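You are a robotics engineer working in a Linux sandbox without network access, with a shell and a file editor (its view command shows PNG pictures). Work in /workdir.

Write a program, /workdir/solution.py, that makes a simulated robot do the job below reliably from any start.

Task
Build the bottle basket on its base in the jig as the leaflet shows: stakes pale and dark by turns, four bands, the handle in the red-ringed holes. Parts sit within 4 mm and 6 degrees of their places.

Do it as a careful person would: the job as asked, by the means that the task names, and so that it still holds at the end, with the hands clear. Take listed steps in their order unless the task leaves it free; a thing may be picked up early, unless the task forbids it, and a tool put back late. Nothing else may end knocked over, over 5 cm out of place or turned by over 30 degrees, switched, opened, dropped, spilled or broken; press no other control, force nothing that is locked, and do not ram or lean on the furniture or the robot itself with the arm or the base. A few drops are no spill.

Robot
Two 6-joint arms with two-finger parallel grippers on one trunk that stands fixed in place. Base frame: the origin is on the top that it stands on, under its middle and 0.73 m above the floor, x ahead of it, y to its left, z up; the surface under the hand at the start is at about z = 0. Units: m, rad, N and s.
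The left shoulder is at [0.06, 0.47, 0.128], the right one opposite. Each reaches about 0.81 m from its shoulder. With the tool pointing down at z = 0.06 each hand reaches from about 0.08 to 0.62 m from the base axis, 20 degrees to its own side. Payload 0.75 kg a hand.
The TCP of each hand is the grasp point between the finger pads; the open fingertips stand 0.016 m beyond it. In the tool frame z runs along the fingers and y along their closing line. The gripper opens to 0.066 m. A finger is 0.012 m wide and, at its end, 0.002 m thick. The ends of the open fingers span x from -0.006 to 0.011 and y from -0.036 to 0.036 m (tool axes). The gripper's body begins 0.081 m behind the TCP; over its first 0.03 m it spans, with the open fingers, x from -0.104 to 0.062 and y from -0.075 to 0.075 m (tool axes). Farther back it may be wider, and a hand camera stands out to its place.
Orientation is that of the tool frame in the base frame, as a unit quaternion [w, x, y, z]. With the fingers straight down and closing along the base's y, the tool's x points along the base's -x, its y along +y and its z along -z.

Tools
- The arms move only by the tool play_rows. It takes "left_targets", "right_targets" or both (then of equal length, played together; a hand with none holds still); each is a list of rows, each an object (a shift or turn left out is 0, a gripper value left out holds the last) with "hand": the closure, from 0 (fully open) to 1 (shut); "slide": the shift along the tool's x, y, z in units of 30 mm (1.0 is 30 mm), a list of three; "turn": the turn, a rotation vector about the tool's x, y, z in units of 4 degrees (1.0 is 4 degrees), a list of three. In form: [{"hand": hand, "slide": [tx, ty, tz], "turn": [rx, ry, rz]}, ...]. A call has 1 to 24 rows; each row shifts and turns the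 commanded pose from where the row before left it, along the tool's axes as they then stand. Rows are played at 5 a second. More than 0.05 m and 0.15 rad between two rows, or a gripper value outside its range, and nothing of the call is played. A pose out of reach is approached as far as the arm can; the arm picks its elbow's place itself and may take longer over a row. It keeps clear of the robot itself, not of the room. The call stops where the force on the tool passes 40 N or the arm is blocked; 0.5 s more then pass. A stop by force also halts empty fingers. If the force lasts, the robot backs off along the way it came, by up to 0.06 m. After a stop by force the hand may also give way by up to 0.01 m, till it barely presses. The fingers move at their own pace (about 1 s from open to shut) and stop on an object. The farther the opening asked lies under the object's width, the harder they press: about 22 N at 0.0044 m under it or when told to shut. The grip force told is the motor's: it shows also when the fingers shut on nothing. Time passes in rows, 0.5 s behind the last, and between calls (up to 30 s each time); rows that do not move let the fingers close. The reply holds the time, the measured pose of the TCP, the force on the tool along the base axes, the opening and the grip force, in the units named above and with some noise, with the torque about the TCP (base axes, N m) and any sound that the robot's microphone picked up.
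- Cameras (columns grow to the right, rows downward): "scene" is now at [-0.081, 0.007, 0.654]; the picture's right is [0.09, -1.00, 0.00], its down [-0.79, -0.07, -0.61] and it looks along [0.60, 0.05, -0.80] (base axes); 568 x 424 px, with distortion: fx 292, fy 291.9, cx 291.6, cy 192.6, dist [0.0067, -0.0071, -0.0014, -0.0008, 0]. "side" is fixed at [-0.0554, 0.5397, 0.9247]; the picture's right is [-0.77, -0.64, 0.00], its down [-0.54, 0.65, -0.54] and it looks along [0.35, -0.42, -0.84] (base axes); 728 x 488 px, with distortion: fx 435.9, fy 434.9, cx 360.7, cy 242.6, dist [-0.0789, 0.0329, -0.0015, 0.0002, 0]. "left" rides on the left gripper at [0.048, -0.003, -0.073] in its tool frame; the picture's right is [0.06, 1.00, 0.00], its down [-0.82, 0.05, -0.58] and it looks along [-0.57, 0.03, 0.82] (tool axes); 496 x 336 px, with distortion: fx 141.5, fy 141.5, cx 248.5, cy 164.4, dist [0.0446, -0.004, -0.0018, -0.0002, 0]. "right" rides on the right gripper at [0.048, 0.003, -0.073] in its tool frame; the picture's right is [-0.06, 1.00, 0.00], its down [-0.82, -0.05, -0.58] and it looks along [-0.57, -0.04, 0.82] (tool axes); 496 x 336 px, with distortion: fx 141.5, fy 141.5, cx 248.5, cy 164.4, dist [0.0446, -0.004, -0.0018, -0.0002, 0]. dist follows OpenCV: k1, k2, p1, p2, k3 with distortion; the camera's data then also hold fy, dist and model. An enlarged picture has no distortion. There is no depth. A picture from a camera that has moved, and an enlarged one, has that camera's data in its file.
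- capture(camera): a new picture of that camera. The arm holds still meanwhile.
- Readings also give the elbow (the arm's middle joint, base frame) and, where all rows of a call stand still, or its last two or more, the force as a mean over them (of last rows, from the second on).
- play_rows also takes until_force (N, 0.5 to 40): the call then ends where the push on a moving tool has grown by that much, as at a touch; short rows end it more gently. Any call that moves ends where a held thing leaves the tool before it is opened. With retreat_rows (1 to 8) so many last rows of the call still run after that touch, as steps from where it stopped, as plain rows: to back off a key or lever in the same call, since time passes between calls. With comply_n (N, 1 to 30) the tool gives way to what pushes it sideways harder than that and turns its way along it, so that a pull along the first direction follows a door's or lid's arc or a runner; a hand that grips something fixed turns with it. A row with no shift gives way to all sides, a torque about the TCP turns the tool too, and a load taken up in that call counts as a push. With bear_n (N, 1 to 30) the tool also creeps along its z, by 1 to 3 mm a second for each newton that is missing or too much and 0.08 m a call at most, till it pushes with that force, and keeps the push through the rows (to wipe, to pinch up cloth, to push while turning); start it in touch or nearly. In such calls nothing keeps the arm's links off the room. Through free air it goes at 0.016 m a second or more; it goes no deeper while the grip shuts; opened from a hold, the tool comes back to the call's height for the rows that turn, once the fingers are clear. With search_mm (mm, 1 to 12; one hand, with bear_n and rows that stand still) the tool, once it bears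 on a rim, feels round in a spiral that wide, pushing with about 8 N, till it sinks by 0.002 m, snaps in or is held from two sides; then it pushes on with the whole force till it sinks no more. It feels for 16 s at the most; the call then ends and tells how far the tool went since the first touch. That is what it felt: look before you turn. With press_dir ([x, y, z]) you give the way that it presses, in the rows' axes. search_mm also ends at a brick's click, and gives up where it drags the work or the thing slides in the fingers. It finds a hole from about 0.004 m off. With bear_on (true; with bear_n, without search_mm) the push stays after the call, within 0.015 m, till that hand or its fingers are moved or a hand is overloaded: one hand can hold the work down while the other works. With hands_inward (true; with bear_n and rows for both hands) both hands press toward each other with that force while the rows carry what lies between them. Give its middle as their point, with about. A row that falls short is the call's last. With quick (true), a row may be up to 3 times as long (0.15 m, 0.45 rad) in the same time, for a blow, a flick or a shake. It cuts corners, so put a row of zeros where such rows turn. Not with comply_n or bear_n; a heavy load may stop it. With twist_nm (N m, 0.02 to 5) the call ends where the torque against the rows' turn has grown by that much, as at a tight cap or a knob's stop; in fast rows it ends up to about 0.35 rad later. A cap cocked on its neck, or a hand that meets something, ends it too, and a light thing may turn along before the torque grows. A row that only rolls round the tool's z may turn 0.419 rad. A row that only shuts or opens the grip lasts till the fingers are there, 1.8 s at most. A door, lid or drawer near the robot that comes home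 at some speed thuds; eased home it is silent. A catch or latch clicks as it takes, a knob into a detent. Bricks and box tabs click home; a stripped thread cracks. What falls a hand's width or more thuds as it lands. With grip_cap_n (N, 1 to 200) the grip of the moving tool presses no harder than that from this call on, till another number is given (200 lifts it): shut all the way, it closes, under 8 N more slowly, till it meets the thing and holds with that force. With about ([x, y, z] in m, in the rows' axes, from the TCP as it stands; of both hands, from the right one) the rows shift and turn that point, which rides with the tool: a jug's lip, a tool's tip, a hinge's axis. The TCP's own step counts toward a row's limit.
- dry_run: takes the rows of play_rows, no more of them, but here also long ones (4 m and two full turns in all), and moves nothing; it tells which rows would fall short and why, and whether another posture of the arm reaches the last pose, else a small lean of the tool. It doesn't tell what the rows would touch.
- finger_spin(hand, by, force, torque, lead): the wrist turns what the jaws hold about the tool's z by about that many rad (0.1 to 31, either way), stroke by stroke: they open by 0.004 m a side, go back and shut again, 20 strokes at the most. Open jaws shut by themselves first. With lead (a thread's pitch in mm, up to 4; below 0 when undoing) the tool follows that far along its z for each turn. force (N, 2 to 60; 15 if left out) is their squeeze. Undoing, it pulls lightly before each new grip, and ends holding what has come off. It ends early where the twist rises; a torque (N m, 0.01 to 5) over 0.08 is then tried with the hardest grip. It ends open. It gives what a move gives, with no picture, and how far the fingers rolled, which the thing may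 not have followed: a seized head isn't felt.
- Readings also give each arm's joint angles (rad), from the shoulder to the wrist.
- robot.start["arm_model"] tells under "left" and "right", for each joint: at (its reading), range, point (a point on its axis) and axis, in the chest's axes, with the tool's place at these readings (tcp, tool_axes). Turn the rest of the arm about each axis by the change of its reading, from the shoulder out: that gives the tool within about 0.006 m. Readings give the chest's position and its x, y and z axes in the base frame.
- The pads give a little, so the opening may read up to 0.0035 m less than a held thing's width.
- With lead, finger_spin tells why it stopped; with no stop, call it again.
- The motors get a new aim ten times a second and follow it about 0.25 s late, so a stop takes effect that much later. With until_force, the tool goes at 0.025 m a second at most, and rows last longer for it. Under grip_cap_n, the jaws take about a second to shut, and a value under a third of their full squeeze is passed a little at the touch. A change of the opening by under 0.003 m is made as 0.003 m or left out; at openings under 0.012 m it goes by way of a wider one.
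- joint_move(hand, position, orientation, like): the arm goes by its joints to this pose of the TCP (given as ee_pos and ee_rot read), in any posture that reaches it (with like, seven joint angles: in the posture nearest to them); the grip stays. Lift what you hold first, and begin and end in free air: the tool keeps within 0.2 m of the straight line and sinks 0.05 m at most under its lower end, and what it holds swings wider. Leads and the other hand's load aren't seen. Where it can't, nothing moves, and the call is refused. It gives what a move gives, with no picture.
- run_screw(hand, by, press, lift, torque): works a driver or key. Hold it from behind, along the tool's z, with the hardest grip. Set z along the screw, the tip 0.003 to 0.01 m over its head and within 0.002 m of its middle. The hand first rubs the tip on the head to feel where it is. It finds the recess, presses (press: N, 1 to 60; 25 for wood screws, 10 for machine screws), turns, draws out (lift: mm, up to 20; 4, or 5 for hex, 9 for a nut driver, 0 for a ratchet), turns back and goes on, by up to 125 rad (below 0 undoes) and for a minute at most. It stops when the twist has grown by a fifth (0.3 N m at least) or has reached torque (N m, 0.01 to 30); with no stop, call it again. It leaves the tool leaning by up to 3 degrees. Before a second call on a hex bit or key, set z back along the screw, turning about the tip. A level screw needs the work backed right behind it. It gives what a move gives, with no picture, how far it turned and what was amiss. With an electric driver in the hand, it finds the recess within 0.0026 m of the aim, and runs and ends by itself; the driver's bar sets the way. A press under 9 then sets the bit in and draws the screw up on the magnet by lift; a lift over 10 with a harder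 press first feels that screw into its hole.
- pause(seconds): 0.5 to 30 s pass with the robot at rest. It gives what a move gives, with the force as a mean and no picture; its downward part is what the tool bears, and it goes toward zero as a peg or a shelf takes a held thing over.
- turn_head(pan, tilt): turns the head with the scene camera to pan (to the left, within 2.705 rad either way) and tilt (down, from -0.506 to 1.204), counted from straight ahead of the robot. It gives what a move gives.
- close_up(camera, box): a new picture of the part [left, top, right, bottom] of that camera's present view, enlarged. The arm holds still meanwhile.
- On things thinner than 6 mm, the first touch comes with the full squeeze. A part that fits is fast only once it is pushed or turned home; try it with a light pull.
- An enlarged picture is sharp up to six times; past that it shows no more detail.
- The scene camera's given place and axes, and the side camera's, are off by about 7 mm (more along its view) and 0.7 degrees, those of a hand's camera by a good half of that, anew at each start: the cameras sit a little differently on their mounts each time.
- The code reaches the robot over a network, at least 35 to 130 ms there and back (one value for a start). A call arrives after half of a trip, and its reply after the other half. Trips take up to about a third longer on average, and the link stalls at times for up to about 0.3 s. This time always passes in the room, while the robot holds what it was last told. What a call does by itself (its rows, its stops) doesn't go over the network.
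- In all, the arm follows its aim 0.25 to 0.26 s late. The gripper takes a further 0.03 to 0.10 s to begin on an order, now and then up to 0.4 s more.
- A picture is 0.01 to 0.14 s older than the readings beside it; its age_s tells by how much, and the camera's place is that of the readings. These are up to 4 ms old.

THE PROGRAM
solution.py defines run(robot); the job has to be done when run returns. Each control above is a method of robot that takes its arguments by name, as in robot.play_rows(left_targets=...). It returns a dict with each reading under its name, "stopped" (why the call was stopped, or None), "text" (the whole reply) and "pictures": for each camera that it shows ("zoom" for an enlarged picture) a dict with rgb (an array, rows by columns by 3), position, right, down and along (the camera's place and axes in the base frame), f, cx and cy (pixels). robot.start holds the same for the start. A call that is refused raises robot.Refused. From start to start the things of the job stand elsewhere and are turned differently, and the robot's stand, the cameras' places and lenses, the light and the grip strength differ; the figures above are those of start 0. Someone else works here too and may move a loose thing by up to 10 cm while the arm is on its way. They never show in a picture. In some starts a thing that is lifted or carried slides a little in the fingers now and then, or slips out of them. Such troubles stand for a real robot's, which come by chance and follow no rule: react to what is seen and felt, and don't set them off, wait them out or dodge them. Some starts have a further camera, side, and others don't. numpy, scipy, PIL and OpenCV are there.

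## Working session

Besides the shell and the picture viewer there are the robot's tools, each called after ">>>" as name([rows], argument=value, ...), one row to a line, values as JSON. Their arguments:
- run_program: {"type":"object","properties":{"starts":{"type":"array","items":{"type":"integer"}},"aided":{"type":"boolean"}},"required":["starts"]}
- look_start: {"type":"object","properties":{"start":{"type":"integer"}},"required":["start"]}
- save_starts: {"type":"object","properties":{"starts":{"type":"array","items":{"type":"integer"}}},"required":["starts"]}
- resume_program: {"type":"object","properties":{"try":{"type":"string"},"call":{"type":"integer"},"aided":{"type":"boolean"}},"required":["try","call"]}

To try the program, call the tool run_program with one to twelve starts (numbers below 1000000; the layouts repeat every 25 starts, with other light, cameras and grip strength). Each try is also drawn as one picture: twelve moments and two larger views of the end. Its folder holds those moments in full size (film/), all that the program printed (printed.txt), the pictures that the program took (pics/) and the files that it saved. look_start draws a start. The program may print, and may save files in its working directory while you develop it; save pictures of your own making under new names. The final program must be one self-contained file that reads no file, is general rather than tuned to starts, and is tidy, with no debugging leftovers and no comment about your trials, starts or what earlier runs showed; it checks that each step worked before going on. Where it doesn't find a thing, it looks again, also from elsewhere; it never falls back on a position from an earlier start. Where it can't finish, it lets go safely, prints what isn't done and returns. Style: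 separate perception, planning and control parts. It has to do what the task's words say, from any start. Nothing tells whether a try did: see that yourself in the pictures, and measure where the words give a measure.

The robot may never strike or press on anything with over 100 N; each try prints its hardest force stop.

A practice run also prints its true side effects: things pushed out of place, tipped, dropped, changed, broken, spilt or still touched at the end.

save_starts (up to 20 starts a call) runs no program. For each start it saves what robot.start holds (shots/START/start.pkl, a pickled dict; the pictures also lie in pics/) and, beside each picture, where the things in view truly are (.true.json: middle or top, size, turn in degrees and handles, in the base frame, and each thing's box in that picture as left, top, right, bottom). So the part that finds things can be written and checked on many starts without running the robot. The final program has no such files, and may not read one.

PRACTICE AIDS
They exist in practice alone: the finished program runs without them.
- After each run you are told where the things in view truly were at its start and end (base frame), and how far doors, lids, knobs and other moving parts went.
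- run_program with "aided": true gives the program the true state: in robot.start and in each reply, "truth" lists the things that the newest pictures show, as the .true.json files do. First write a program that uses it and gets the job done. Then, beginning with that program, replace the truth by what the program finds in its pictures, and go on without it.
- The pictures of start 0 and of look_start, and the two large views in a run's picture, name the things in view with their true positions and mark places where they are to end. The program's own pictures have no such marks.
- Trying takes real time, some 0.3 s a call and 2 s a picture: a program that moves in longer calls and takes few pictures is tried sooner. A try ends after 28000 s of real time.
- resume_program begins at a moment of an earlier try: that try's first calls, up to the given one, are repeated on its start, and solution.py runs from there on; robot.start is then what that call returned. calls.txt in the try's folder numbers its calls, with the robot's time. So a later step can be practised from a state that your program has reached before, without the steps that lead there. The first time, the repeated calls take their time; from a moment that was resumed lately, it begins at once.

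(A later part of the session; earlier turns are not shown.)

```bash
cd /workdir && cat src/34_perception_bands.py src/40_planning.py
```

```text
# ======================================================================================
# Perception: bands
# ======================================================================================
# A band's frame lies in the middle of its lower rim.

def band_wall(count=48, z=BAND_HEIGHT / 2):
    return circle(z * UP, BAND_RADIUS, count)


def band_candidates(view, centre, reach=0.7, step=0.003):
    """Places where a ring of a band's size stands out from the table within and around it."""
    grid = level_grid(at_height(centre, BAND_HEIGHT / 2), reach, step)
    colours = np.log(view.colours(grid) + 20)
    image = np.dstack([0.5 * colours.mean(-1), 2 * (colours[..., 0] - colours[..., 1])])
    image = cv2.GaussianBlur(image, (0, 0), 0.7) * view.shows(grid)[..., None]

    def ring(radius):
        return np.array([np.roll(image, -np.round(offset[:2] / step).astype(int), axis=(0, 1))
                         for offset in circle((0, 0, 0), radius, 24)])

    wall, inside, outside = (ring(BAND_RADIUS + by) for by in (0, -0.022, 0.022))
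    contrast = np.minimum(np.linalg.norm(wall - inside, axis=-1), np.linalg.norm(wall - outside, axis=-1))
    score = np.clip(contrast / 0.35, 0, 1).mean(0) - np.linalg.norm(inside - inside.mean(0), axis=-1).mean(0)
    return [(at_height(grid[p], 0.0), float(score[p])) for p in best_peaks(score, 8, int(0.06 / step))]


def band_colour(view, frame):
    """Tells black, striped and red bands apart, by their wall against the ground within."""
    wall = view.colours(apply(frame, band_wall(240))[None])[0]
    ground = np.median(view.colours(apply(frame, circle((0, 0, 0), 0.035))[None])[0], axis=0)
    if np.median(redness(wall)) > 0.42:
        return "red"
    return "striped" if np.percentile(wall[:, 0], 85) > 0.85 * ground[1] else "black"


def wall_profiles(view, frame, offsets, blockers):
    """Across a band's wall, at places all round it: how well both its edges fit each offset.

    Returns those places in the band's frame, the directions of the offsets, and the scores.
    """
    places = band_wall()
    points = apply(frame, places)
    seen = view.shows(points, margin=6)
    if len(blockers):
        seen &= segment_distance(blockers, view.eye + 0.04 * unit(points - view.eye), points).min(0) > 0.006
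    if not seen.any():
        return np.zeros((0, 3)), np.zeros((0, 3)), np.zeros((0, len(offsets)))
    places, points = places[seen], points[seen]
    outward, up = unit(level(places)) @ frame[:3, :3].T, frame[:3, 2]
    tangent = np.cross(up, outward)
    across = unit(np.cross(tangent, points - view.eye))
    half = np.abs(across @ up) * (BAND_HEIGHT - BAND_WALL) / 2 + BAND_WALL / 2
    along = np.linspace(-0.004, 0.004, 9)[:, None, None, None]
    middle = points[:, None] + offsets[:, None] * across[:, None] + along * tangent[:, None] \
        - along ** 2 / (2 * BAND_RADIUS) * outward[:, None]
    step = offsets[1] - offsets[0]
    one, other = (edge_score(slopes(view, middle + (side * half[:, None] * across)[:, None], 2, step).mean(0))
                  for side in (-1, 1))
    return places, across, (one + other + np.minimum(one, other)) / 3


def fit_band(views, guess, pivot, spread, blockers=()):
    """The pose of a band near the guess, and how clearly its wall showed, from 0 to 1.

    The spread tells how far it may be shifted and turned about the pivot, in its own frame.
    """
    offsets, random = ticks_within(0.02, 0.0002), np.random.default_rng(0)
    frame, total, score, spread = guess, np.zeros(6), 0.0, np.asarray(spread)
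    for reach, blurs in ((1.3, (0.002, 0.0015, 0.001, 0.0007, 0.0004)), (0.15, (0.0005, 0.0003, 0.0002))):
        found = [wall_profiles(view, frame, offsets, blockers) for view in views]
        places, across, profiles = (np.concatenate(part) for part in zip(*found))
        if len(places) < 10:
            return guess, 0.0
        across = across @ frame[:3, :3]
        effect = np.hstack([across, np.cross(places - pivot, across)])
        mean, covariance = np.zeros(6), np.diag((reach * spread) ** 2)
        for blur in blurs:
            tries = random.multivariate_normal(mean, covariance, 3000)
            columns = np.clip(np.round((tries @ effect.T - offsets[0]) / 0.0002), 0, len(offsets) - 1)
            smooth = ndimage.gaussian_filter1d(profiles, blur / 0.0002, axis=1)
            scores = smooth[np.arange(len(places)), columns.astype(int)].mean(1)
            best = np.argsort(0.001 * (((total + tries) / spread) ** 2).sum(1) - scores)[:60]
            mean, covariance, score = tries[best].mean(0), 2 * np.cov(tries[best].T), scores[best].mean()
        total += mean
        frame = guess @ pose(pivot) @ small_pose(total) @ pose(-pivot)
    return frame, float(score)


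# ======================================================================================
# Planning
# ======================================================================================

FINGER_END = 0.016              # beyond the TCP
FULL_OPENING = 0.066
WRIST_REACH = 0.586             # from the shoulder
ELBOW_ROOM = 0.025              # how far an elbow may stand out sideways beyond its shoulder


def box_surface(low, high, spacing):
    ticks = [np.linspace(a, b, int(np.ceil((b - a) / spacing)) + 1) for a, b in zip(low, high)]
    points = np.stack(np.meshgrid(*ticks, indexing="ij"), axis=-1).reshape(-1, 3)
    return points[(np.isclose(points, low) | np.isclose(points, high)).any(1)]


def finger_surface():
    """Points on the finger that lies towards +y, with the gripper shut."""
    rings = []
    for back in np.arange(0, 0.081, 0.004):
        half_width = 0.007 + 0.32 * min(back, 0.07)
        z = FINGER_END - back
        rings.append(box_surface((-half_width, 0.04 * back, z),
                                 (half_width, min(0.002 + 0.38 * back, 0.023), z + 1e-4), 0.005)[::2])
    return np.vstack(rings)


FINGER = finger_surface()
GRIPPER_BODY = np.vstack([
    box_surface((-0.036, -0.078, -0.112), (0.032, 0.078, -0.072), 0.01),        # rail
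    box_surface((-0.036, -0.032, -0.210), (0.032, 0.032, -0.112), 0.012),       # motor
    box_surface((0.020, -0.011, -0.092), (0.064, 0.011, -0.070), 0.008),        # camera
    box_surface((-0.125, -0.030, -0.150), (-0.036, 0.030, -0.095), 0.015)])     # bracket


def gripper_surface(opening):
    finger = FINGER + (0, opening / 2, 0)
    return np.vstack([finger, finger * (1, -1, 1), GRIPPER_BODY])


def pillar(centre, radius, top):
    """An obstacle: an upright cylinder that stands on the table."""
    return (centre[0], centre[1], radius, top)


def clearance(points, pillars):
    """The least gap between points and pillars."""
    pillars = np.reshape(pillars, (-1, 4))
    aside = np.linalg.norm(points[:, None, :2] - pillars[:, :2], axis=-1) - pillars[:, 2]
    return float(np.maximum(aside, points[:, 2:] - pillars[:, 3]).min(initial=1.0))


def sight_gap(eye, target, pillars):
    """How far beside an upright target the other rods appear, at the target's distance."""
    pillars = np.reshape(pillars, (-1, 4))
    ahead = level(target - eye)
    others = level(pillars[pillars[:, 2] <= STAKE_RADIUS, :3] - eye)
    depth = others @ unit(ahead) / np.linalg.norm(ahead)
    beside = np.abs(others @ np.cross(UP, unit(ahead)))
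    gaps = (beside - STAKE_RADIUS) / np.maximum(depth, 1e-3) - STAKE_RADIUS
    return float(gaps[(depth > 0.15) & (depth < 1.7)].min(initial=1.0))


class Scene:
    """What is known of the things on the table."""

    def __init__(self, shoulders):
        self.shoulders = shoulders
        self.base = None
        self.racks = {}             # by shade: the places of the holes
        self.racked = {}            # by shade: which of them still hold a stake
        self.block = None           # the places of the handle's feet in its block
        self.handle = None          # its frame, unless a hand holds it
        self.stakes = set()         # the holes of the base that are filled
        self.loose_bands = []       # colour and middle of each band on the table
        self.layers = 0             # how many bands are on the basket

    def stake_pillars(self):
        return [pillar(self.base.holes[index], STAKE_RADIUS, STAKE_TOP) for index in self.stakes]

    def pillars(self):
        found = [pillar((0, 0), 0.052, 0.07), pillar((-0.01, 0), 0.04, 1.0)]        # the head's post
        for shoulder in self.shoulders:
            found += [pillar(shoulder, 0.118, 0.03), pillar(shoulder, 0.075, 0.2)]
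        if self.base is None:
            return found
        found += [pillar(self.base.centre, JIG_RADIUS, BASE_TOP), *self.stake_pillars(),
                  pillar(self.base.centre, BAND_OUTSIDE, BASE_TOP + self.layers * BAND_HEIGHT)]
        for shade, places in self.racks.items():
            found += [pillar(place, 0.022, RACK_TOP) for place in places]
            found += [pillar(places[k], STAKE_RADIUS, RACK_FLOOR + STAKE_LENGTH) for k in self.racked[shade]]
        if self.block is not None:
            found += [pillar(place, 0.024, BLOCK_TOP) for place in np.linspace(*self.block, 5)]
        if self.handle is not None:
            found += [pillar(p, 0.006, p[2] + 0.008) for p in apply(self.handle, arch(0, 180, 15))]
        return found + [pillar(middle, BAND_OUTSIDE, BAND_HEIGHT) for _, middle in self.loose_bands]


class Reach:
    """The postures that an arm may use."""

    def __init__(self, model):
        self.model = model
        self.kinematics = model.kinematics
        self.shoulder = model.kinematics.shoulder

    def facing(self, point):
        return bearing(point - self.shoulder)

    def allows(self, joints):
        points, _, _ = self.kinematics.skeleton(joints)
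        low, high = self.kinematics.limits.T
        elbow, wrist = (points[[2, 4], 1] - self.shoulder[1]) * np.sign(self.shoulder[1])
        return bool((joints > low + 0.1).all() and (joints < high - 0.1).all() and joints[4] > 0.25
                    and abs(joints[3]) < 1.5 and elbow < max(ELBOW_ROOM, wrist)
                    and np.linalg.norm(points[4] - self.shoulder) < WRIST_REACH)

    def posture(self, target):
        """The joint angles, with the elbow up and the wrist bent down, for a tool pose, or None."""
        wrist = apply(target, (0, 0, -0.2))
        if np.linalg.norm(wrist - self.shoulder) > WRIST_REACH + 0.02:
            return None
        seed = np.array([0.0, 0.1, 1.4, 0.0, 1.2, 0.0])
        tool = self.kinematics.forward(seed)
        seed[0] = wrapped(self.facing(wrist) - self.facing(tool[:3, 3])) * self.kinematics.axes[0, 2]
        tool = self.kinematics.forward(seed)
        across = tool[:3, :3].T @ target[:3, 1]
        seed[5] = np.arctan2(-across[0], across[1])
        joints = self.model.joints_for(target, seed)
        return joints if joints is not None and self.allows(joints) else None

    def reaches(self, target, lifts=(0.0,)):
        return all(self.posture(shifted(target, lift * UP)) is not None for lift in lifts)

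    def raised(self, joints, rise):
        """A posture with the tool higher: straight up if that is possible, else by the shoulder."""
        straight = self.model.joints_for(shifted(self.model.tool(joints), rise * UP), joints)
        if straight is not None and self.allows(straight):
            return straight
        swung = joints + np.eye(6)[1] * rise / self.kinematics.jacobian(joints)[0][2, 1]
        return swung if self.allows(swung) else joints

    def between(self, start, goal, step=0.035):
        """Postures on the joints' shortest way, with the tool about a step apart."""
        change = inverse(self.model.tool(start)) @ self.model.tool(goal)
        count = int(max(np.linalg.norm(change[:3, 3]), np.linalg.norm(turn_vector(change)) / 4) / step) + 1
        return list(np.linspace(start, goal, count + 1)[1:])

    def route(self, start, goal, shape, pillars):
        """Postures to the goal, high enough that points of the tool keep clear of the pillars."""
        def gap(postures):
            return min(clearance(apply(self.model.tool(joints), shape), pillars) for joints in postures)

        needed = min(0.02, gap([start, goal]) - 0.002)
        routes = [self.between(start, goal)]
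        for rise in (0.03, 0.06, 0.1, 0.15):
            if gap(routes[-1]) >= needed:
                return routes[-1]
            corners = [start, self.raised(start, rise), self.raised(goal, rise), goal]
            routes.append([joints for leg in zip(corners, corners[1:]) for joints in self.between(*leg)])
        best = max(routes, key=gap)
        return best if gap(best) > min(needed, 0.004) else None


SWIVELS = np.radians([0, 8, -8, 16, -16, 24, -24, 32, -32, 40, -40])
SURVEY_VIEWS = [                # swivel, lean, aim ahead (degrees), aim aside, height of the camera
    (0, 35, 5, 0.0, 0.31), (30, 30, 5, 0.3, 0.29), (-30, 30, 5, -0.3, 0.29),
    (0, 15, 15, 0.0, 0.27), (45, 20, 10, -0.3, 0.25), (-45, 20, 10, 0.3, 0.25),
    (0, 45, -2, 0.0, 0.24), (20, 40, 0, -0.4, 0.24), (-20, 40, 0, 0.4, 0.24),
    (-55, 12, 20, 0.4, 0.27), (55, 12, 20, -0.4, 0.27)]


def parking_pose(reach):
    azimuth = -0.17 * np.sign(reach.shoulder[1])
    return pose(at_height(reach.shoulder + 0.35 * heading(azimuth), 0.31), leaning(azimuth, 0.4))


def viewing_pose(reach, point, view, pillars):
    """A free tool pose from which the hand's camera sees a point much as described, or None."""
    swivel, lean, ahead, aside, height = view
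    for more in range(0, 25, 5):
        axes = leaning(reach.facing(point) + np.radians(swivel), np.radians(lean + more))
        ray = axes @ (-np.tan(np.radians(ahead - more / 2)), aside, 1.0)
        eye = point + ray * (height - point[2]) / ray[2]
        target = pose(eye - axes @ reach.model.camera_seat[:3, 3], axes)
        if clearance(apply(target, gripper_surface(FULL_OPENING)), pillars) > 0.03 and reach.reaches(target):
            return target
    return None


def rod_hold(lean, height, azimuth=0.0):
    """The tool's pose, in a part's frame, when it pinches the part's upright rod at a height."""
    axes = leaning(azimuth, lean)
    return pose(height * UP - 0.006 * axes[:, 2], axes)


def stake_stance(reach, top, hold, opening, pillars, lift, sighted):
    """The best way to turn the frame of a stake with its top here, and a score; or None."""
    best = None
    for swivel in SWIVELS:
        frame = pose(top, turn((reach.facing(top) + swivel) * UP))
        tool = frame @ hold
        gap = clearance(apply(tool, gripper_surface(opening)), pillars)
        sight = sight_gap(apply(tool, reach.model.seat()[:3, 3]), top, pillars) if sighted else 0.0
        score = 2 * min(gap, 0.006) + 0.5 * min(sight, 0.008) - 0.003 * abs(swivel)
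        if (best is None or score > best[0]) and reach.reaches(tool, (0, lift)):
            best = (score, frame)
    return best


def plan_stake(reach, top, hole, pillars):
    """A hold that suits both the rack and the hole, and the stake's frame at the rack; or None."""
    plans = []
    for lean in np.radians([25, 30, 35, 40]):
        hold = rod_hold(lean, -0.010)
        pick = stake_stance(reach, top, hold, 0.020, pillars, 0.04, True)
        place = stake_stance(reach, at_height(hole, STAKE_TOP + 0.005), hold, 0.014, pillars, 0.025, False)
        if pick and place:
            plans.append((pick[0] + place[0] - 0.005 * lean, hold, pick[1]))
    return max(plans, key=lambda plan: plan[0])[1:] if plans else None


def carrying_pose(reach, frame, held, height):
    """The tool pose that has a stake's tip at a height, leant back if it must be; or None."""
    tip = pose(at_height(apply(frame, TIP), height), frame[:3, :3])
    for lean in np.radians(np.arange(0, 41, 5)):
        tool = tip @ pose(rotation=turn([0, -lean, 0])) @ pose(-TIP) @ inverse(held)
        if reach.reaches(tool):
            return tool
    return None


@dataclass
class BandPlan:
    hold: np.ndarray            # the tool's pose in the band's frame
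    pinch: np.ndarray           # the pinched point of the wall
    pick: np.ndarray            # the band's frame where it is taken
    place: np.ndarray           # and as low round the stakes as the fingers can go


def band_place(reach, scene, side, lean):
    """The hold, the pinch and the lowest frame of a band, with the fingers at a red hole; or None."""
    pinch = np.array([0, -side * BAND_RADIUS, 0.019])
    axes = leaning(0, lean)
    hold = pose(pinch - (FINGER_END - 0.006) * axes[:, 2], axes)
    fingers, stakes = apply(hold, gripper_surface(0.009)), scene.stake_pillars()
    heights = np.arange(BASE_TOP + scene.layers * BAND_HEIGHT + 0.002, STAKE_TOP - 0.015, 0.002)
    for z, hole, shift in itertools.product(heights, HANDLE_HOLES, (0.0, 0.04, 0.08, 0.12)):
        yaw = bearing(scene.base.holes[hole] - scene.base.centre) + side * (np.pi / 2 + shift)
        frame = pose(at_height(scene.base.centre, z), turn(yaw * UP))
        if np.cos(yaw - reach.facing(scene.base.centre)) > 0 and clearance(apply(frame, fingers), stakes) > 0.001 \
                and reach.reaches(frame @ hold, (STAKE_TOP + 0.03 - z, 0)):
            return hold, pinch, frame
    return None


def plan_band(reach, scene, lying):
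    """How this arm can take a band that lies so and put it round the stakes, or None."""
    pillars, facing = scene.pillars(), reach.facing(lying[:3, 3])
    inward = -np.sign(reach.shoulder[1])
    for side, lean in itertools.product((inward, -inward), np.radians([6, 12, 18, 24, 30])):
        placing = band_place(reach, scene, side, lean)
        if placing is None:
            continue
        hold, pinch, place = placing
        picks = []
        for swivel in np.radians(np.arange(-110, 111, 10)):
            frame = lying @ pose(rotation=turn((facing + swivel - bearing(lying[:3, 0])) * UP))
            tool = frame @ hold
            gap = clearance(apply(tool, gripper_surface(0.03)), pillars)
            room = np.linalg.norm(level(tool[:3, 3] - reach.shoulder))
            picks.append((3 * min(gap, 0.025) + min(room, 0.3) - 0.02 * abs(swivel), gap, frame))
        for _, gap, frame in sorted(picks, key=lambda pick: -pick[0]):
            if gap > 0.001 and reach.reaches(frame @ hold, (0, 0.06, STAKE_TOP + 0.025 - frame[2, 3])):
                return BandPlan(hold, pinch, frame, place)
    return None


def plan_nudge(reach, point, direction, pillars):
    """A pose of the open hand from which one closing finger sweeps up to a point; or None."""
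    for lean, sign in itertools.product(np.radians([0, 8, 16, 24, 32]), (1, -1)):
        azimuth = bearing(direction) + sign * np.pi / 2
        axes = leaning(azimuth, lean)
        tool = pose(point + 0.021 * direction - (FINGER_END - 0.003) * axes[:, 2], axes)
        if np.cos(azimuth - reach.facing(point)) > -0.2 \
                and clearance(apply(tool, gripper_surface(FULL_OPENING)), pillars) > 0.004 \
                and reach.reaches(tool, (0, STAKE_TOP + 0.025 - point[2])):
            return tool
    return None


def plan_handle(reach, scene, standing):
    """A hold on the standing handle's first leg, and the handle's frame in the basket; or None."""
    plans = []
    for hole, lean, azimuth in itertools.product(HANDLE_HOLES, (28, 33, 38, 43), (-45, -35, -25, 25, 35, 45)):
        foot = scene.base.holes[hole]
        seat = pose(at_height(foot, HOLE_FLOOR + LEG_LENGTH), turn(bearing(scene.base.centre - foot) * UP))
        hold = rod_hold(np.radians(lean), 0.002, np.radians(azimuth))
        swivels = [wrapped(bearing(frame[:3, 0]) + np.radians(azimuth) - reach.facing(frame[:3, 3]))
                   for frame in (seat, standing)]
        cost = abs(np.degrees(swivels[0])) + 0.3 * abs(np.degrees(swivels[1])) + 2 * lean + abs(abs(azimuth) - 35)
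        plans.append((cost, hold, seat))
    for _, hold, seat in sorted(plans, key=lambda plan: plan[0]):
        if reach.reaches(seat @ hold, (STAKE_LENGTH + 0.012, 0)) and reach.reaches(standing @ hold, (0, 0.14)):
            return hold, seat
    return None
```

```bash
cd /workdir && cat src/50_control.py dev_rec.py lib.py
```

```text
# ======================================================================================
# Control
# ======================================================================================

class Trouble(Exception):
    """A step of the job could not be done."""


class Link:
    """The robot and its newest readings."""

    def __init__(self, robot):
        self.robot = robot
        self.readings = robot.start

    def call(self, tool, **arguments):
        reply = getattr(self.robot, tool)(**arguments)
        if "left_ee_pos" in reply:
            self.readings = reply
        return reply

    def capture(self, camera):
        return View(self.call("capture", camera=camera)["pictures"][camera])

    def close_up(self, camera, box):
        return View(self.call("close_up", camera=camera, box=box)["pictures"]["zoom"])


class Arm:
    """Moves one arm to true poses, making up for its joints' friction and sag."""

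    LAG = np.array([0.002, 0.009, 0.005, 0.002, 0.002, 0.005])      # behind the aim, after a move

    def __init__(self, link, side):
        self.link, self.side = link, side
        start = link.readings
        chest = pose(start["chest position"], np.array(start["chest axes"]).T)
        self.kinematics = Kinematics(start["arm_model"][side], chest)
        self.lens = View(start["pictures"][side])
        self.model = ArmModel(self.kinematics, inverse(self.read_pose()) @ self.lens.given)
        self.reach = Reach(self.model)
        self.joints = self.read_joints()
        self.aim = self.joints.copy()
        self.sag = np.array([0.0, 0.004, 0.0, 0.0, 0.003, 0.0])
        self.trend = np.zeros(6)
        self.sightings = 0                      # how many holes its model has learnt from
        self.load = np.zeros((0, 3))            # points of what it holds, in the tool frame

    def reading(self, name):
        return self.link.readings[f"{self.side}_{name}"]

    def read_pose(self):
        w, x, y, z = self.reading("ee_rot")
        return pose(self.reading("ee_pos"), Rotation.from_quat([x, y, z, w]).as_matrix())

    def read_joints(self):
        """The joint readings, sharpened by the finer reading of the tool's position."""
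        joints = np.array(self.reading("joint angles"))[Kinematics.JOINTS]
        jacobian, tool = self.kinematics.jacobian(joints)
        read = self.read_pose()
        error = np.r_[read[:3, 3] - tool[:3, 3], turn_vector(read[:3, :3] @ tool[:3, :3].T)]
        weight = np.r_[[7.0] * 3, [0.7] * 3]
        rows = weight[:, None] * jacobian
        return joints + np.linalg.solve(rows.T @ rows + np.eye(6), rows.T @ (weight * error))

    @property
    def pose(self):
        return self.model.tool(self.joints)

    @property
    def opening(self):
        return self.reading("opening")

    @property
    def shape(self):
        return np.vstack([gripper_surface(self.opening), self.load])

    def play(self, aims, **options):
        """Plays rows through these joint aims. Returns why the robot stopped, if it did."""
        frames = [self.kinematics.forward(aim) for aim in [self.aim, *aims]]
        rows = []
        for before, after in zip(frames, frames[1:]):
            step = inverse(before) @ after
            pieces = int(max(np.linalg.norm(step[:3, 3]) / 0.048, np.linalg.norm(turn_vector(step)) / 0.145)) + 1
            for piece in range(pieces):
                step = inverse(blend(before, after, piece / pieces)) @ blend(before, after, (piece + 1) / pieces)
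                rows.append({"slide": (step[:3, 3] / 0.03).tolist(),
                             "turn": (np.degrees(turn_vector(step)) / 4).tolist()})
        for first in range(0, len(rows), 24):
            reply = self.link.call("play_rows", **{f"{self.side}_targets": rows[first:first + 24]}, **options)
            self.joints = self.read_joints()
            if reply["stopped"]:
                self.aim = self.joints.copy()
                return reply["stopped"]
            if "out of reach" in reply["text"]:
                self.aim_here()
                return "out of reach"
        self.aim = np.array(aims[-1])
        return None

    def aim_here(self):
        """Sets the commanded pose to the present one."""
        self.aim = self.joints.copy()
        self.link.call("joint_move", hand=self.side, position=self.reading("ee_pos"),
                       orientation=self.reading("ee_rot"), like=self.reading("joint angles"))
        self.joints = self.read_joints()

    def drive(self, postures, learning=0.25):
        """Goes through these postures in free air and learns from where the joints come to rest."""
        aims, before = [], self.joints
        for posture in postures:
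            self.trend = np.clip(self.trend + (posture - before) / (0.7 * self.LAG + 0.002), -1, 1)
            aims.append(posture - self.sag + self.trend * self.LAG)
            before = posture
        stopped = self.play(aims)
        if stopped:
            raise Trouble(f"the {self.side} arm was stopped: {stopped}")
        self.sag = np.clip(self.sag + learning * (self.joints - postures[-1]), -0.03, 0.03)

    def travel(self, target, pillars):
        """Goes to a pose by a route that keeps the hand and its load clear of the pillars."""
        goal = None if target is None else self.reach.posture(target)
        if goal is None:
            raise Trouble(f"a place is beyond the {self.side} arm's reach")
        route = self.reach.route(self.joints, goal, self.shape, pillars)
        if route is None:
            raise Trouble(f"the {self.side} arm's way is blocked")
        self.drive(route)

    def rise(self, by, step=0.02):
        """Goes up as straight as the arm's reach allows."""
        if self.reach.reaches(self.pose, (by,)):
            self.move(shifted(self.pose, by * UP), step)
        else:
            self.drive(self.reach.between(self.joints, self.reach.raised(self.joints, by), step))

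    def move(self, target, step=0.02):
        """Goes to a pose in a straight line."""
        if target is None:
            raise Trouble(f"a place is beyond the {self.side} arm's reach")
        self.drive(self.line_to(target, step))

    def line_to(self, target, step):
        start, postures = self.pose, [self.joints]
        change = inverse(start) @ target
        count = int(max(np.linalg.norm(change[:3, 3]), np.linalg.norm(turn_vector(change)) / 4) / step) + 1
        for k in range(count):
            postures.append(self.model.joints_for(blend(start, target, (k + 1) / count), postures[-1]))
            if postures[-1] is None:
                raise Trouble(f"a way leaves the {self.side} arm's reach")
        return postures[1:]

    def line_up(self, target, point, height, tolerance, tries=30):
        """Hovers so that lowering the shoulder alone takes a point of the tool to its target place.

        The joints stick and slip, so the aim is corrected until they happen to rest well.
        """
        place = apply(target, point)
        goal = self.model.joints_for(target, self.joints)
        if goal is None:
            raise Trouble(f"a place is beyond the {self.side} arm's reach")
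        fall = self.kinematics.jacobian(goal, place)[0][:3, 1]
        goal[1] += height / fall[2]
        for attempt in range(tries):
            error = apply(self.pose, point) - place
            aside = np.linalg.norm(error - fall * error[2] / fall[2])
            if aside < tolerance * (1 + attempt / tries) and abs(error[2] - height) < 0.003:
                return True
            near = np.linalg.norm(error - height * UP) < 0.008
            self.drive([goal] if near else self.line_to(self.model.tool(goal), 0.01), 0.5 if near else 0.25)
        return False

    def lower(self, point, z, firm_until=None, step=0.004):
        """Lowers the shoulder alone, while the other joints stick, till a point is down at z.

        Below firm_until something may be in the way, so it goes on in short steps and gives up
        when they bring no progress. Returns the height reached.
        """
        height = apply(self.pose, point)[2]
        fall = self.kinematics.jacobian(self.joints, apply(self.pose, point))[0][2, 1]
        shoulder = np.eye(6)[1]
        self.trend[1] = -np.sign(fall)
        first = self.joints[1] + (max(z, firm_until or z) - height) / fall
        change = first - self.sag[1] + self.trend[1] * self.LAG[1] - self.aim[1]
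        count = int(abs(change * fall) / step) + 1
        stopped = self.play([self.aim + shoulder * change * (k + 1) / count for k in range(count)])
        heights = [apply(self.pose, point)[2]]
        while not stopped and heights[-1] > z + 0.0015 and len(heights) < 20:
            if len(heights) > 3 and heights[-4] - heights[-1] < 0.0015:
                break
            stopped = self.play([self.aim - shoulder * 0.003 / fall])
            heights.append(apply(self.pose, point)[2])
        return heights[-1]

    def grip(self, opening, **options):
        self.load = self.load[:0]
        rows = [{"hand": float(np.clip(1 - opening / FULL_OPENING, 0, 1))}]
        self.link.call("play_rows", **{f"{self.side}_targets": rows}, **options)
        self.joints = self.read_joints()

    def holds(self, width):
        """Whether the shut fingers stand as they do on a thing this thick. Their pads give a little."""
        return max(width - 0.0028, 0.0007) < self.opening < width + 0.0025

    def look(self, points):
        """An enlarged picture of these points from the hand's camera, at its true pose."""
        box = self.lens.placed(self.pose @ self.model.seat()).box_around(points)
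        view = self.link.close_up(self.side, box)
        joints = self.kinematics.solve(view.given @ inverse(self.model.camera_seat), self.joints)
        self.joints = self.joints if joints is None else joints
        return view.placed(self.pose @ self.model.seat())


class Head:
    """The head camera, with the correction of its mounting error."""

    def __init__(self, link):
        self.link = link
        self.correction = np.eye(4)
        self.lens = View(link.readings["pictures"]["scene"])

    def corrected(self, view):
        return view.placed(view.given @ self.correction)

    def survey(self):
        self.lens = self.link.capture("scene")
        return self.corrected(self.lens)

    def look(self, points):
        return self.corrected(self.link.close_up("scene", self.corrected(self.lens).box_around(points)))

    def face(self, point):
        ahead = point - self.lens.eye
        tilt = np.arctan2(-ahead[2], np.linalg.norm(ahead[:2]))
        self.link.call("turn_head", pan=bearing(ahead), tilt=float(np.clip(tilt, 0.0, 1.2)))
        return self.survey()


# ---- development only ----
import pickle as _pickle, traceback as _tb, copy as _copy
np.set_printoptions(precision=4, suppress=True, linewidth=160)
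class _Recorder:
    def __init__(s, robot):
        s._r = robot; s.start = robot.start; s.Refused = robot.Refused; s.log = []
    def __getattr__(s, name):
        def call(**k):
            try: r = getattr(s._r, name)(**k)
            except s.Refused as e:
                s.log.append((name, k, {'refused': str(e)})); raise
            c = dict(r); c['pictures'] = {n: {a: b for a, b in p.items() if a != 'rgb'} for n, p in r.get('pictures', {}).items()}
            s.log.append((name, k, c)); return r
        return call
_run = run
_REC = [None]; _JOB = [None]; _STATES = {}; _BASE = [0]
def _load():
    st = _pickle.load(open('/workdir/runs/%s/states.pkl' % RESUME[0], 'rb')); return st['start'], st['states'][RESUME[1]]
def run(robot):
    replaying = getattr(robot, 'replaying', 0) is True
    rec = _REC[0] = robot if replaying else _Recorder(robot)
    real = rec.start
    if RESUME: rec.start = _load()[0]; _BASE[0] = RESUME[1]
    try: _run(rec)
    finally:
        if not replaying:
            _pickle.dump((real, rec.log), open('rec.pkl', 'wb')); _pickle.dump(dict(start=rec.start, states=_STATES), open('states.pkl', 'wb'))
            print('\n' + ' '.join('%s=%d' % kv for kv in _COUNT.items()), 'calls', ncall())
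def checkpoint():
    job = _JOB[0]; shop = job.shop; sc = dict(vars(shop.scene)); sc['base'] = (sc['base'].centre, sc['base'].angle)
    _STATES[ncall()] = _copy.deepcopy(dict(scene=sc, corr=shop.head.correction, lens=dict(shop.head.lens.picture, rgb=np.zeros((shop.head.lens.height, shop.head.lens.width, 0))), left=len(job.steps),
        arms=[(a.model.values, a.model.weight, a.aim, a.sag, a.sightings) for a in shop.arms]))
def restore(job):
    _JOB[0] = job
    if not RESUME: return
    st = _load()[1]; shop = job.shop; shop.link.call('pause', seconds=0.5)
    vars(shop.scene).update(st['scene']); shop.scene.base = Base(*st['scene']['base']); shop.head.correction = st['corr']; shop.head.lens = View(st['lens']); del job.steps[:len(job.steps) - st['left']]
    for a, v in zip(shop.arms, st['arms']): a.model.values, a.model.weight, a.aim, a.sag, a.sightings = v; a.joints = a.read_joints()
def mm(v): return '[' + ' '.join('%.1f' % (a * 1e3) for a in np.ravel(v)) + ']'
def ncall(): return _BASE[0] + len(_REC[0].log)
_COUNT = {}; _NOTES = []
def note(*a, end='\n'):
    def f(x):
        if isinstance(x, (float, np.floating)): return '%.2f' % x
        if isinstance(x, np.ndarray): return '[' + ' '.join('%.2f' % v for v in x.ravel()) + ']'
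        return str(x)
    t = ' '.join(map(f, a)); _NOTES.append(t + end)
    for w in ('MISS', 'TROUBLE', 'CAUGHT', 'nudge'):
        if w in t: _COUNT[w] = _COUNT.get(w, 0) + 1
    if getattr(_REC[0], 'replaying', 0) is True: print(t, end=end)
    else: open('notes.txt', 'a').write(t + end)
def truth_near(link, name, near):
    t = [t for t in link.readings.get('truth', []) if name in t['name']]
    if not t: return None
    t = min(t, key=lambda t: np.linalg.norm(np.array(t['centre']) - near)); return t['centre'], t['tilt']
import glob,pickle,json,time,sys,types,cv2,numpy as np
_src=''.join(open(f).read() for f in sorted(glob.glob('/workdir/src/[1-5]*.py')))
exec(compile(_src,'src','exec'))
np.set_printoptions(precision=4,suppress=True,linewidth=160)
def mm(v): return '[' + ' '.join('%.1f' % (a * 1e3) for a in np.ravel(v)) + ']'
def shot(s): return pickle.load(open(f'/workdir/shots/{s}/start.pkl','rb'))
def sheet(ims,cols,out='/workdir/v/a.png',w=None):
    if w: ims=[cv2.resize(i,(w,int(i.shape[0]*w/i.shape[1])),interpolation=cv2.INTER_AREA) for i in ims]
    H=max(i.shape[0] for i in ims);W=max(i.shape[1] for i in ims); M=np.zeros((H*((len(ims)+cols-1)//cols),W*cols,3),np.uint8)
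    for k,i in enumerate(ims): M[k//cols*H:k//cols*H+i.shape[0],k%cols*W:k%cols*W+i.shape[1]]=i
    cv2.imwrite(out,M[...,::-1])
def dots(im,view,pts,c,r=1):
    for u in view.project(pts).reshape(-1,2):
        if np.abs(u).max()<5000: cv2.circle(im,(int(u[0]*8+.5),int(u[1]*8+.5)),int(r*8),c,-1,cv2.LINE_AA,3)
    return im
def label(im,t): cv2.putText(im,t,(3,14),0,0.5,(255,0,255),1); return im
def load_run(d):
    """Returns the log, with pictures attached."""
    start,log=pickle.load(open(d+'/rec.pkl','rb'))
    files=sorted(glob.glob(d+'/pics/*.png'),key=lambda f:(int(f.split('/')[-1].split('_')[0]),f))
    slots=[(i,c) for i,(n,a,r) in enumerate(log) for c in sorted(r.get('pictures',{}))]
    for (i,c),f in zip(slots,files[len(files)-len(slots):]): log[i][2]['pictures'][c]['rgb']=cv2.imread(f)[:,:,::-1].copy(); log[i][2]['pictures'][c]['file']=f
    return start,log
def arm_from(st,side):
    class L: readings=st['start']
    a=Arm(L,side); a.model.values,a.model.weight=st['arms'][side][:2]; return a
def hand_view(arm,log,i):
    j=i
    while 'left_ee_pos' not in log[j][2]: j-=1
    arm.link.readings=log[j][2]; arm.joints=arm.read_joints(); v=View(log[i][2]['pictures']['zoom'])
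    arm.joints=arm.kinematics.solve(v.given@inverse(arm.model.camera_seat),arm.joints); return v.placed(arm.pose@arm.model.seat())
```

```bash
cd /workdir && sed -n 1,330p src/60_job.py
```

```text
# ======================================================================================
# The job
# ======================================================================================

def persist(step, tries, *arguments):
    """Runs a step again after a trouble, up to so many times in all."""
    for left in reversed(range(tries)):
        try:
            return step(*arguments)
        except Trouble as trouble:
            note("TROUBLE", trouble)  # dev
            if not left:
                raise trouble


def search_offsets(step):
    """Level offsets to try after misses: none twice, then ever wider round about."""
    return [np.zeros(3)] * 2 + [step * np.sqrt(1 + k / 3) * heading(2.4 * k) for k in range(10)]


class Workshop:
    """The robot, what it knows of the table, and the moves that all steps share."""

    def __init__(self, robot):
        self.link = Link(robot)
        self.arms = [Arm(self.link, side) for side in ("left", "right")]
        self.head = Head(self.link)
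        self.scene = Scene([arm.reach.shoulder for arm in self.arms])

    def arms_near(self, point):
        return sorted(self.arms, key=lambda arm: np.linalg.norm(arm.reach.shoulder - point))

    def travel(self, arm, target):
        """Takes an arm to a pose, with the other one out of its way."""
        for other in self.arms:
            if other is not arm:
                self.park(other)
        arm.travel(target, self.scene.pillars())

    def park(self, arm):
        target = parking_pose(arm.reach)
        if np.linalg.norm(arm.pose[:3, 3] - target[:3, 3]) < 0.05:
            return
        lowest = apply(arm.pose, arm.shape)[:, 2].min()
        if lowest < STAKE_TOP + 0.01:
            arm.rise(STAKE_TOP + 0.02 - lowest)
        arm.travel(target, self.scene.pillars())

    def clear_view(self):
        for arm in self.arms:
            self.park(arm)

    def head_views(self):
        """The head's view of the table, then views turned to either side."""
        yield self.head.survey()
        for place in ((0.3, 0.3, 0), (0.3, -0.3, 0), (0.3, 0.0, 0)):
            yield self.head.face(np.array(place))

    def look_at_basket(self):
        self.clear_view()
        outline = self.scene.base.outline
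        return self.head.look(np.vstack([outline, at_height(outline, STAKE_TOP + 0.015)]))

    def find_base(self):
        for view in self.head_views():
            for guess in base_candidates(view):
                found = find_base(self.head.look(Base(guess, 0.0).outline), guess)
                if found:
                    self.scene.base, placed = found
                    self.head.correction = inverse(placed.given) @ placed.frame
                    return
        raise Trouble("the base was not found")

    def find_holder(self, shade):
        """The feet of the rods that stand in a rack or in the handle's block."""
        for view in self.head_views():
            feet, _ = find_uprights(view, self.scene.base.centre, 0.45, 0.003, shade)
            near = self.head.look(np.vstack([circle(feet.mean(0) + z * UP, 0.08) for z in (0, 0.15)]))
            feet, score = find_uprights(near, feet.mean(0), 0.085, 0.001, shade)
            note(shade, mm(feet.mean(0) - self.scene.base.centre), score)  # dev
            if score > 0.5:
                return feet
        raise Trouble(f"the {shade} rods were not found")

    def survey(self):
        scene = self.scene
        self.clear_view()
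        self.find_base()
        note(scene.base)  # dev
        for shade in STAKE_HOLES:
            scene.racks[shade] = self.find_holder(shade)
            scene.racked[shade] = set(range(len(scene.racks[shade])))
        scene.block = self.find_holder("handle")
        scene.handle = standing_handle(*scene.block)

    def sight_holes(self, arm, view, search=False):
        """Refines the arm's model by the empty holes in its view. Returns the corrected view."""
        base = self.scene.base
        if search:
            ring, _ = match_hole_ring(view, base.centre, base.angle + np.radians(np.arange(-10, 11, 2.5)))
            marks, seen = locate_holes(view, base.holes, ring, 0.005)
            if len(marks) >= 6:
                view = arm.model.learn(arm.joints, view, marks, seen, keep=False)
        empty = base.holes[[k for k in range(HOLE_COUNT) if k not in self.scene.stakes]]
        marks, seen = locate_holes(view, empty, empty, 0.004)
        if len(marks) == 0:
            return view
        note("(%d %.1f)" % (len(marks), 1e3 * np.linalg.norm((seen - marks).mean(0))), end=" ")  # dev
        arm.sightings += len(marks)
        return arm.model.learn(arm.joints, view, marks, seen)

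    def calibrate(self, arm):
        base = self.scene.base
        basket = pillar(base.centre, BASE_RADIUS, STAKE_TOP)
        for view in SURVEY_VIEWS:
            target = viewing_pose(arm.reach, base.centre, view, [basket, *self.scene.pillars()])
            if target is not None:
                self.travel(arm, target)
                self.sight_holes(arm, arm.look(base.outline), search=arm.sightings < 36)
        note("\n", arm.side, mm(arm.model.values))  # dev
        if arm.sightings < 50:
            raise Trouble(f"the {arm.side} hand's camera did not find the holes")

    def nudge(self, point, direction):
        """Pushes whatever stands out beyond a point back to it, with the pad of one finger."""
        for arm in self.arms_near(point):
            tool = plan_nudge(arm.reach, point, direction, self.scene.stake_pillars())
            if tool is None:
                continue
            lift = STAKE_TOP + 0.025 - point[2]
            arm.grip(FULL_OPENING)
            self.travel(arm, shifted(tool, lift * UP))
            arm.line_up(shifted(tool, (lift - 0.012) * UP), TOP, 0.012, 0.002)
            arm.move(tool, 0.008)
            pad = apply(arm.pose, (0, 0, FINGER_END - 0.003))
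            note("nudge", arm.side, mm(pad - point - 0.021 * direction), end=" ")  # dev
            arm.grip(2 * (pad - point) @ direction)
            arm.grip(FULL_OPENING)
            arm.rise(lift, 0.012)
            return
        note("no nudge", end=" ")  # dev


class StakeWork:
    """Takes stakes from their racks and stands them in the base."""

    OUTLINE = shaft(0.0, STAKE_LENGTH)[::3]

    def __init__(self, shop):
        self.shop, self.scene = shop, shop.scene

    def set_all(self, shade):
        arm = self.shop.arms_near(self.scene.racks[shade].mean(0))[0]
        holes = self.scene.base.holes
        order = sorted(STAKE_HOLES[shade], key=lambda k: -np.linalg.norm(holes[k] - arm.reach.shoulder))
        self.locate_rack(arm, shade)
        for _ in range(3):
            for index in order:
                if index not in self.scene.stakes:
                    persist(self.set_one, 3, arm, shade, index)
                    checkpoint()  # dev
            self.find_tops()
            if self.scene.stakes >= set(order):
                return
        raise Trouble(f"not all {shade} stakes stand")

    def locate_rack(self, arm, shade):
        """Corrects the rack's place by the camera of the hand that will take from it."""
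        middle = self.scene.racks[shade].mean(0)
        for swivel in (0, 25, -25):
            target = viewing_pose(arm.reach, at_height(middle, 0.07), (swivel, 35, 2, 0.0, 0.25),
                                  self.scene.pillars())
            if target is None:
                continue
            self.shop.travel(arm, target)
            view = arm.look(np.vstack([circle(middle + z * UP, 0.075) for z in (0.02, 0.14)]))
            feet, score = find_uprights(view, middle, 0.08, 0.001, shade)
            note("rack", shade, mm(feet.mean(0) - middle), score)  # dev
            if score > 0.5 and np.linalg.norm(feet.mean(0) - middle) < 0.015:
                self.scene.racks[shade] = feet
                return

    def set_one(self, arm, shade, index):
        note("\n%d" % ncall(), shade, index, end=" ")  # dev
        hole = self.scene.base.holes[index]
        held = self.take_racked(arm, shade, hole)
        self.insert(arm, held, hole)
        self.scene.stakes.add(index)

    def take_racked(self, arm, shade, hole):
        """Draws the nearest stake out of its rack. Returns its frame in the tool frame."""
        scene, feet = self.scene, self.scene.racks[shade]
        if not scene.racked[shade]:
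            raise Trouble(f"no {shade} stake is left in the rack")
        slot = min(scene.racked[shade], key=lambda k: np.linalg.norm(feet[k] - arm.reach.shoulder))
        top = at_height(feet[slot], RACK_FLOOR + STAKE_LENGTH)
        others = [p for p in scene.pillars() if p != pillar(top, STAKE_RADIUS, top[2])]
        plan = plan_stake(arm.reach, top, hole, others)
        if plan is None:
            raise Trouble("a stake or its hole is out of reach")
        hold, frame = plan
        self.shop.travel(arm, carrying_pose(arm.reach, frame, inverse(hold), RACK_FLOOR + 0.06))
        arm.grip(0.020)
        for aside in (0.0, 0.012, -0.012):
            arm.move(shifted(frame @ hold, 0.036 * UP + aside * frame[:3, 1]))
            seen = self.measure_racked(arm, frame)
            if seen.shows() and self.pinch(arm, pose(seen.frame[:3, 3], frame[:3, :3]) @ hold):
                break
        else:
            raise Trouble(f"a {shade} stake could not be gripped")
        scene.racked[shade].remove(slot)
        held = inverse(arm.pose) @ pose(seen.frame[:3, 3], frame[:3, :3])
        held[1, 3] = 0.0
        arm.load = apply(held, self.OUTLINE)
        arm.move(shifted(arm.pose, 0.03 * UP), 0.008)
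        arm.move(carrying_pose(arm.reach, frame, held, STAKE_TOP + 0.014))
        return held

    def measure_racked(self, arm, frame):
        view = arm.look(apply(frame, [(0, 0.015, 0.02), (0, -0.015, 0.02), (0, 0, -0.09)]))
        features = [Rod(shaft(0.006, 0.08), (0.006, 0.005)), End(TOP, UP, 0.006)]
        seen = measure_part(frame, (0.004, 0.004, 0.001, 0.015, 0.015, 0.001), [(view, features, 1)])
        note("racked", mm((inverse(frame) @ seen.frame)[:3, 3]), seen.scores, seen.misfit, end=" ")  # dev
        return seen

    def pinch(self, arm, tool):
        """Comes down beside a rod and grips it. If it is not felt, opens and goes up again."""
        arm.line_up(tool, TOP, 0.028, 0.0012)
        arm.lower(TOP, tool[2, 3], step=0.007)
        arm.grip(0.0)
        note("op", arm.opening * 1e3, end=" ")  # dev
        if arm.holds(2 * STAKE_RADIUS):
            return True
        arm.grip(0.020)
        arm.rise(0.036)
        return False

    def measure_held(self, arm, held, tip_shows):
        """The stake's frame in the tool frame, as the hand's camera shows it."""
        if not arm.holds(2 * STAKE_RADIUS):
            raise Trouble("a stake has slipped from the fingers")
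        view = arm.look(apply(arm.pose @ held, [(0, 0, 0.012), (-0.02, 0, -0.14), (0.02, 0, -0.126)]))
        features = [Rod(shaft(0.03, 0.12 if tip_shows else 0.105), (0.003, 0.006)), End(TOP, UP, 0.007)]
        if tip_shows:
            view = self.shop.sight_holes(arm, view)
            features.append(End(TIP, -UP, 0.007))
        frame = arm.pose @ held
        seen = measure_part(frame, (0.002, 0.001, 0.004, 0.02, 0.05, 0.001), [(view, features, 1)])
        note("held", mm(apply(inverse(frame) @ seen.frame, [TOP, TIP]) - [TOP, TIP]), seen.scores, seen.misfit, end=" ")  # dev
        held = inverse(arm.pose) @ seen.frame
        arm.load = apply(held, self.OUTLINE)
        return held

    def insert(self, arm, held, hole):
        """Carries a stake into the ring, measures it there, and lets it down into its hole."""
        scene = self.scene
        stance = stake_stance(arm.reach, at_height(hole, STAKE_TOP + 0.005), inverse(held), 0.014,
                              scene.pillars(), 0.025, False)
        if stance is None:
            raise Trouble("a hole is out of reach")
        axes = stance[1][:3, :3]
        middle = pose(scene.base.centre, axes)
        self.shop.travel(arm, carrying_pose(arm.reach, middle, held, STAKE_TOP + 0.019))
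        for offset in search_offsets(0.0009):
            arm.move(carrying_pose(arm.reach, middle, held, 0.05))
            held = self.measure_held(arm, held, tip_shows=True)
            tip = apply(held, TIP)
            target = pose(at_height(hole + offset @ axes.T, BASE_TOP) - TIP, axes) @ inverse(held)
            arm.move(shifted(target, 0.018 * UP))
            note("lu", ncall(), end=" ")  # dev
            arm.line_up(target, tip, 0.007, 0.0008)
            note(ncall(), end=" ")  # dev
            arm.lower(tip, BASE_TOP - 0.011, firm_until=BASE_TOP - 0.003)
            note(ncall(), mm(apply(arm.pose, tip) - hole), end=" ")  # dev
            held = self.measure_held(arm, held, tip_shows=False)
            if apply(arm.pose @ held, TIP)[2] < BASE_TOP - 0.006:
                arm.grip(0.014)
                arm.move(shifted(arm.pose, 0.03 * UP), 0.01)
                return
            note("MISS\n    ", end="")  # dev
            arm.move(shifted(arm.pose, 0.025 * UP), 0.01)
        raise Trouble("a stake does not go into its hole")

    def find_tops(self):
        """The tops of the stakes in the base, by hole. A hole that is seen empty is marked so."""
        view, base = self.shop.look_at_basket(), self.scene.base
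        wood = np.median(view.colours(circle(base.centre + (0.015, 0, 0), 0.02)[None])[0], axis=0)
        tops = {}
        for shade, indices in STAKE_HOLES.items():
            for index in self.scene.stakes.intersection(indices):
                top, score = find_stake_top(view, base.holes[index], shade, wood)
                if score > CLEAR and locate_hole(view, base.holes[index], 0.002) is None:
                    tops[index] = top
                else:
                    note("MISSING", index, score)  # dev
                    self.scene.stakes.remove(index)
        note("\ntops", *["%d%s" % (k, mm((t - base.holes[k])[:2])) for k, t in tops.items() if np.linalg.norm((t - base.holes[k])[:2]) > 0.002])  # dev
        return tops

    def gather(self):
        """Tips those stakes inward whose tops would stand in a band's way."""
        centre = self.scene.base.centre
        for _ in range(3):
            outward = [level(top - centre) for top in self.find_tops().values()]
            outward = [unit(v) for v in outward if np.linalg.norm(v) > HOLE_CIRCLE + 0.0018]
            if not outward:
                return
            for direction in outward:
                point = centre + (HOLE_CIRCLE + STAKE_RADIUS - 0.0015) * direction
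                self.shop.nudge(at_height(point, STAKE_TOP - 0.012), -direction)


class BandWork:
    """Lays the bands round the stakes."""

    OUTLINE = np.vstack([band_wall(24, 0.0), band_wall(24, BAND_HEIGHT)])
    SEEN = 0.4                  # the least score of a band that is believed

    def __init__(self, shop, stakes):
        self.shop, self.scene, self.stakes = shop, shop.scene, stakes

    def set_next(self):
        colour = BAND_ORDER[self.scene.layers]
        note("\n%d" % ncall(), colour, end=" ")  # dev
        self.stakes.gather()
        arm, plan = self.choose(self.find(colour))
        held = self.take(arm, plan)
        held = self.slip_over(arm, plan, held)
```

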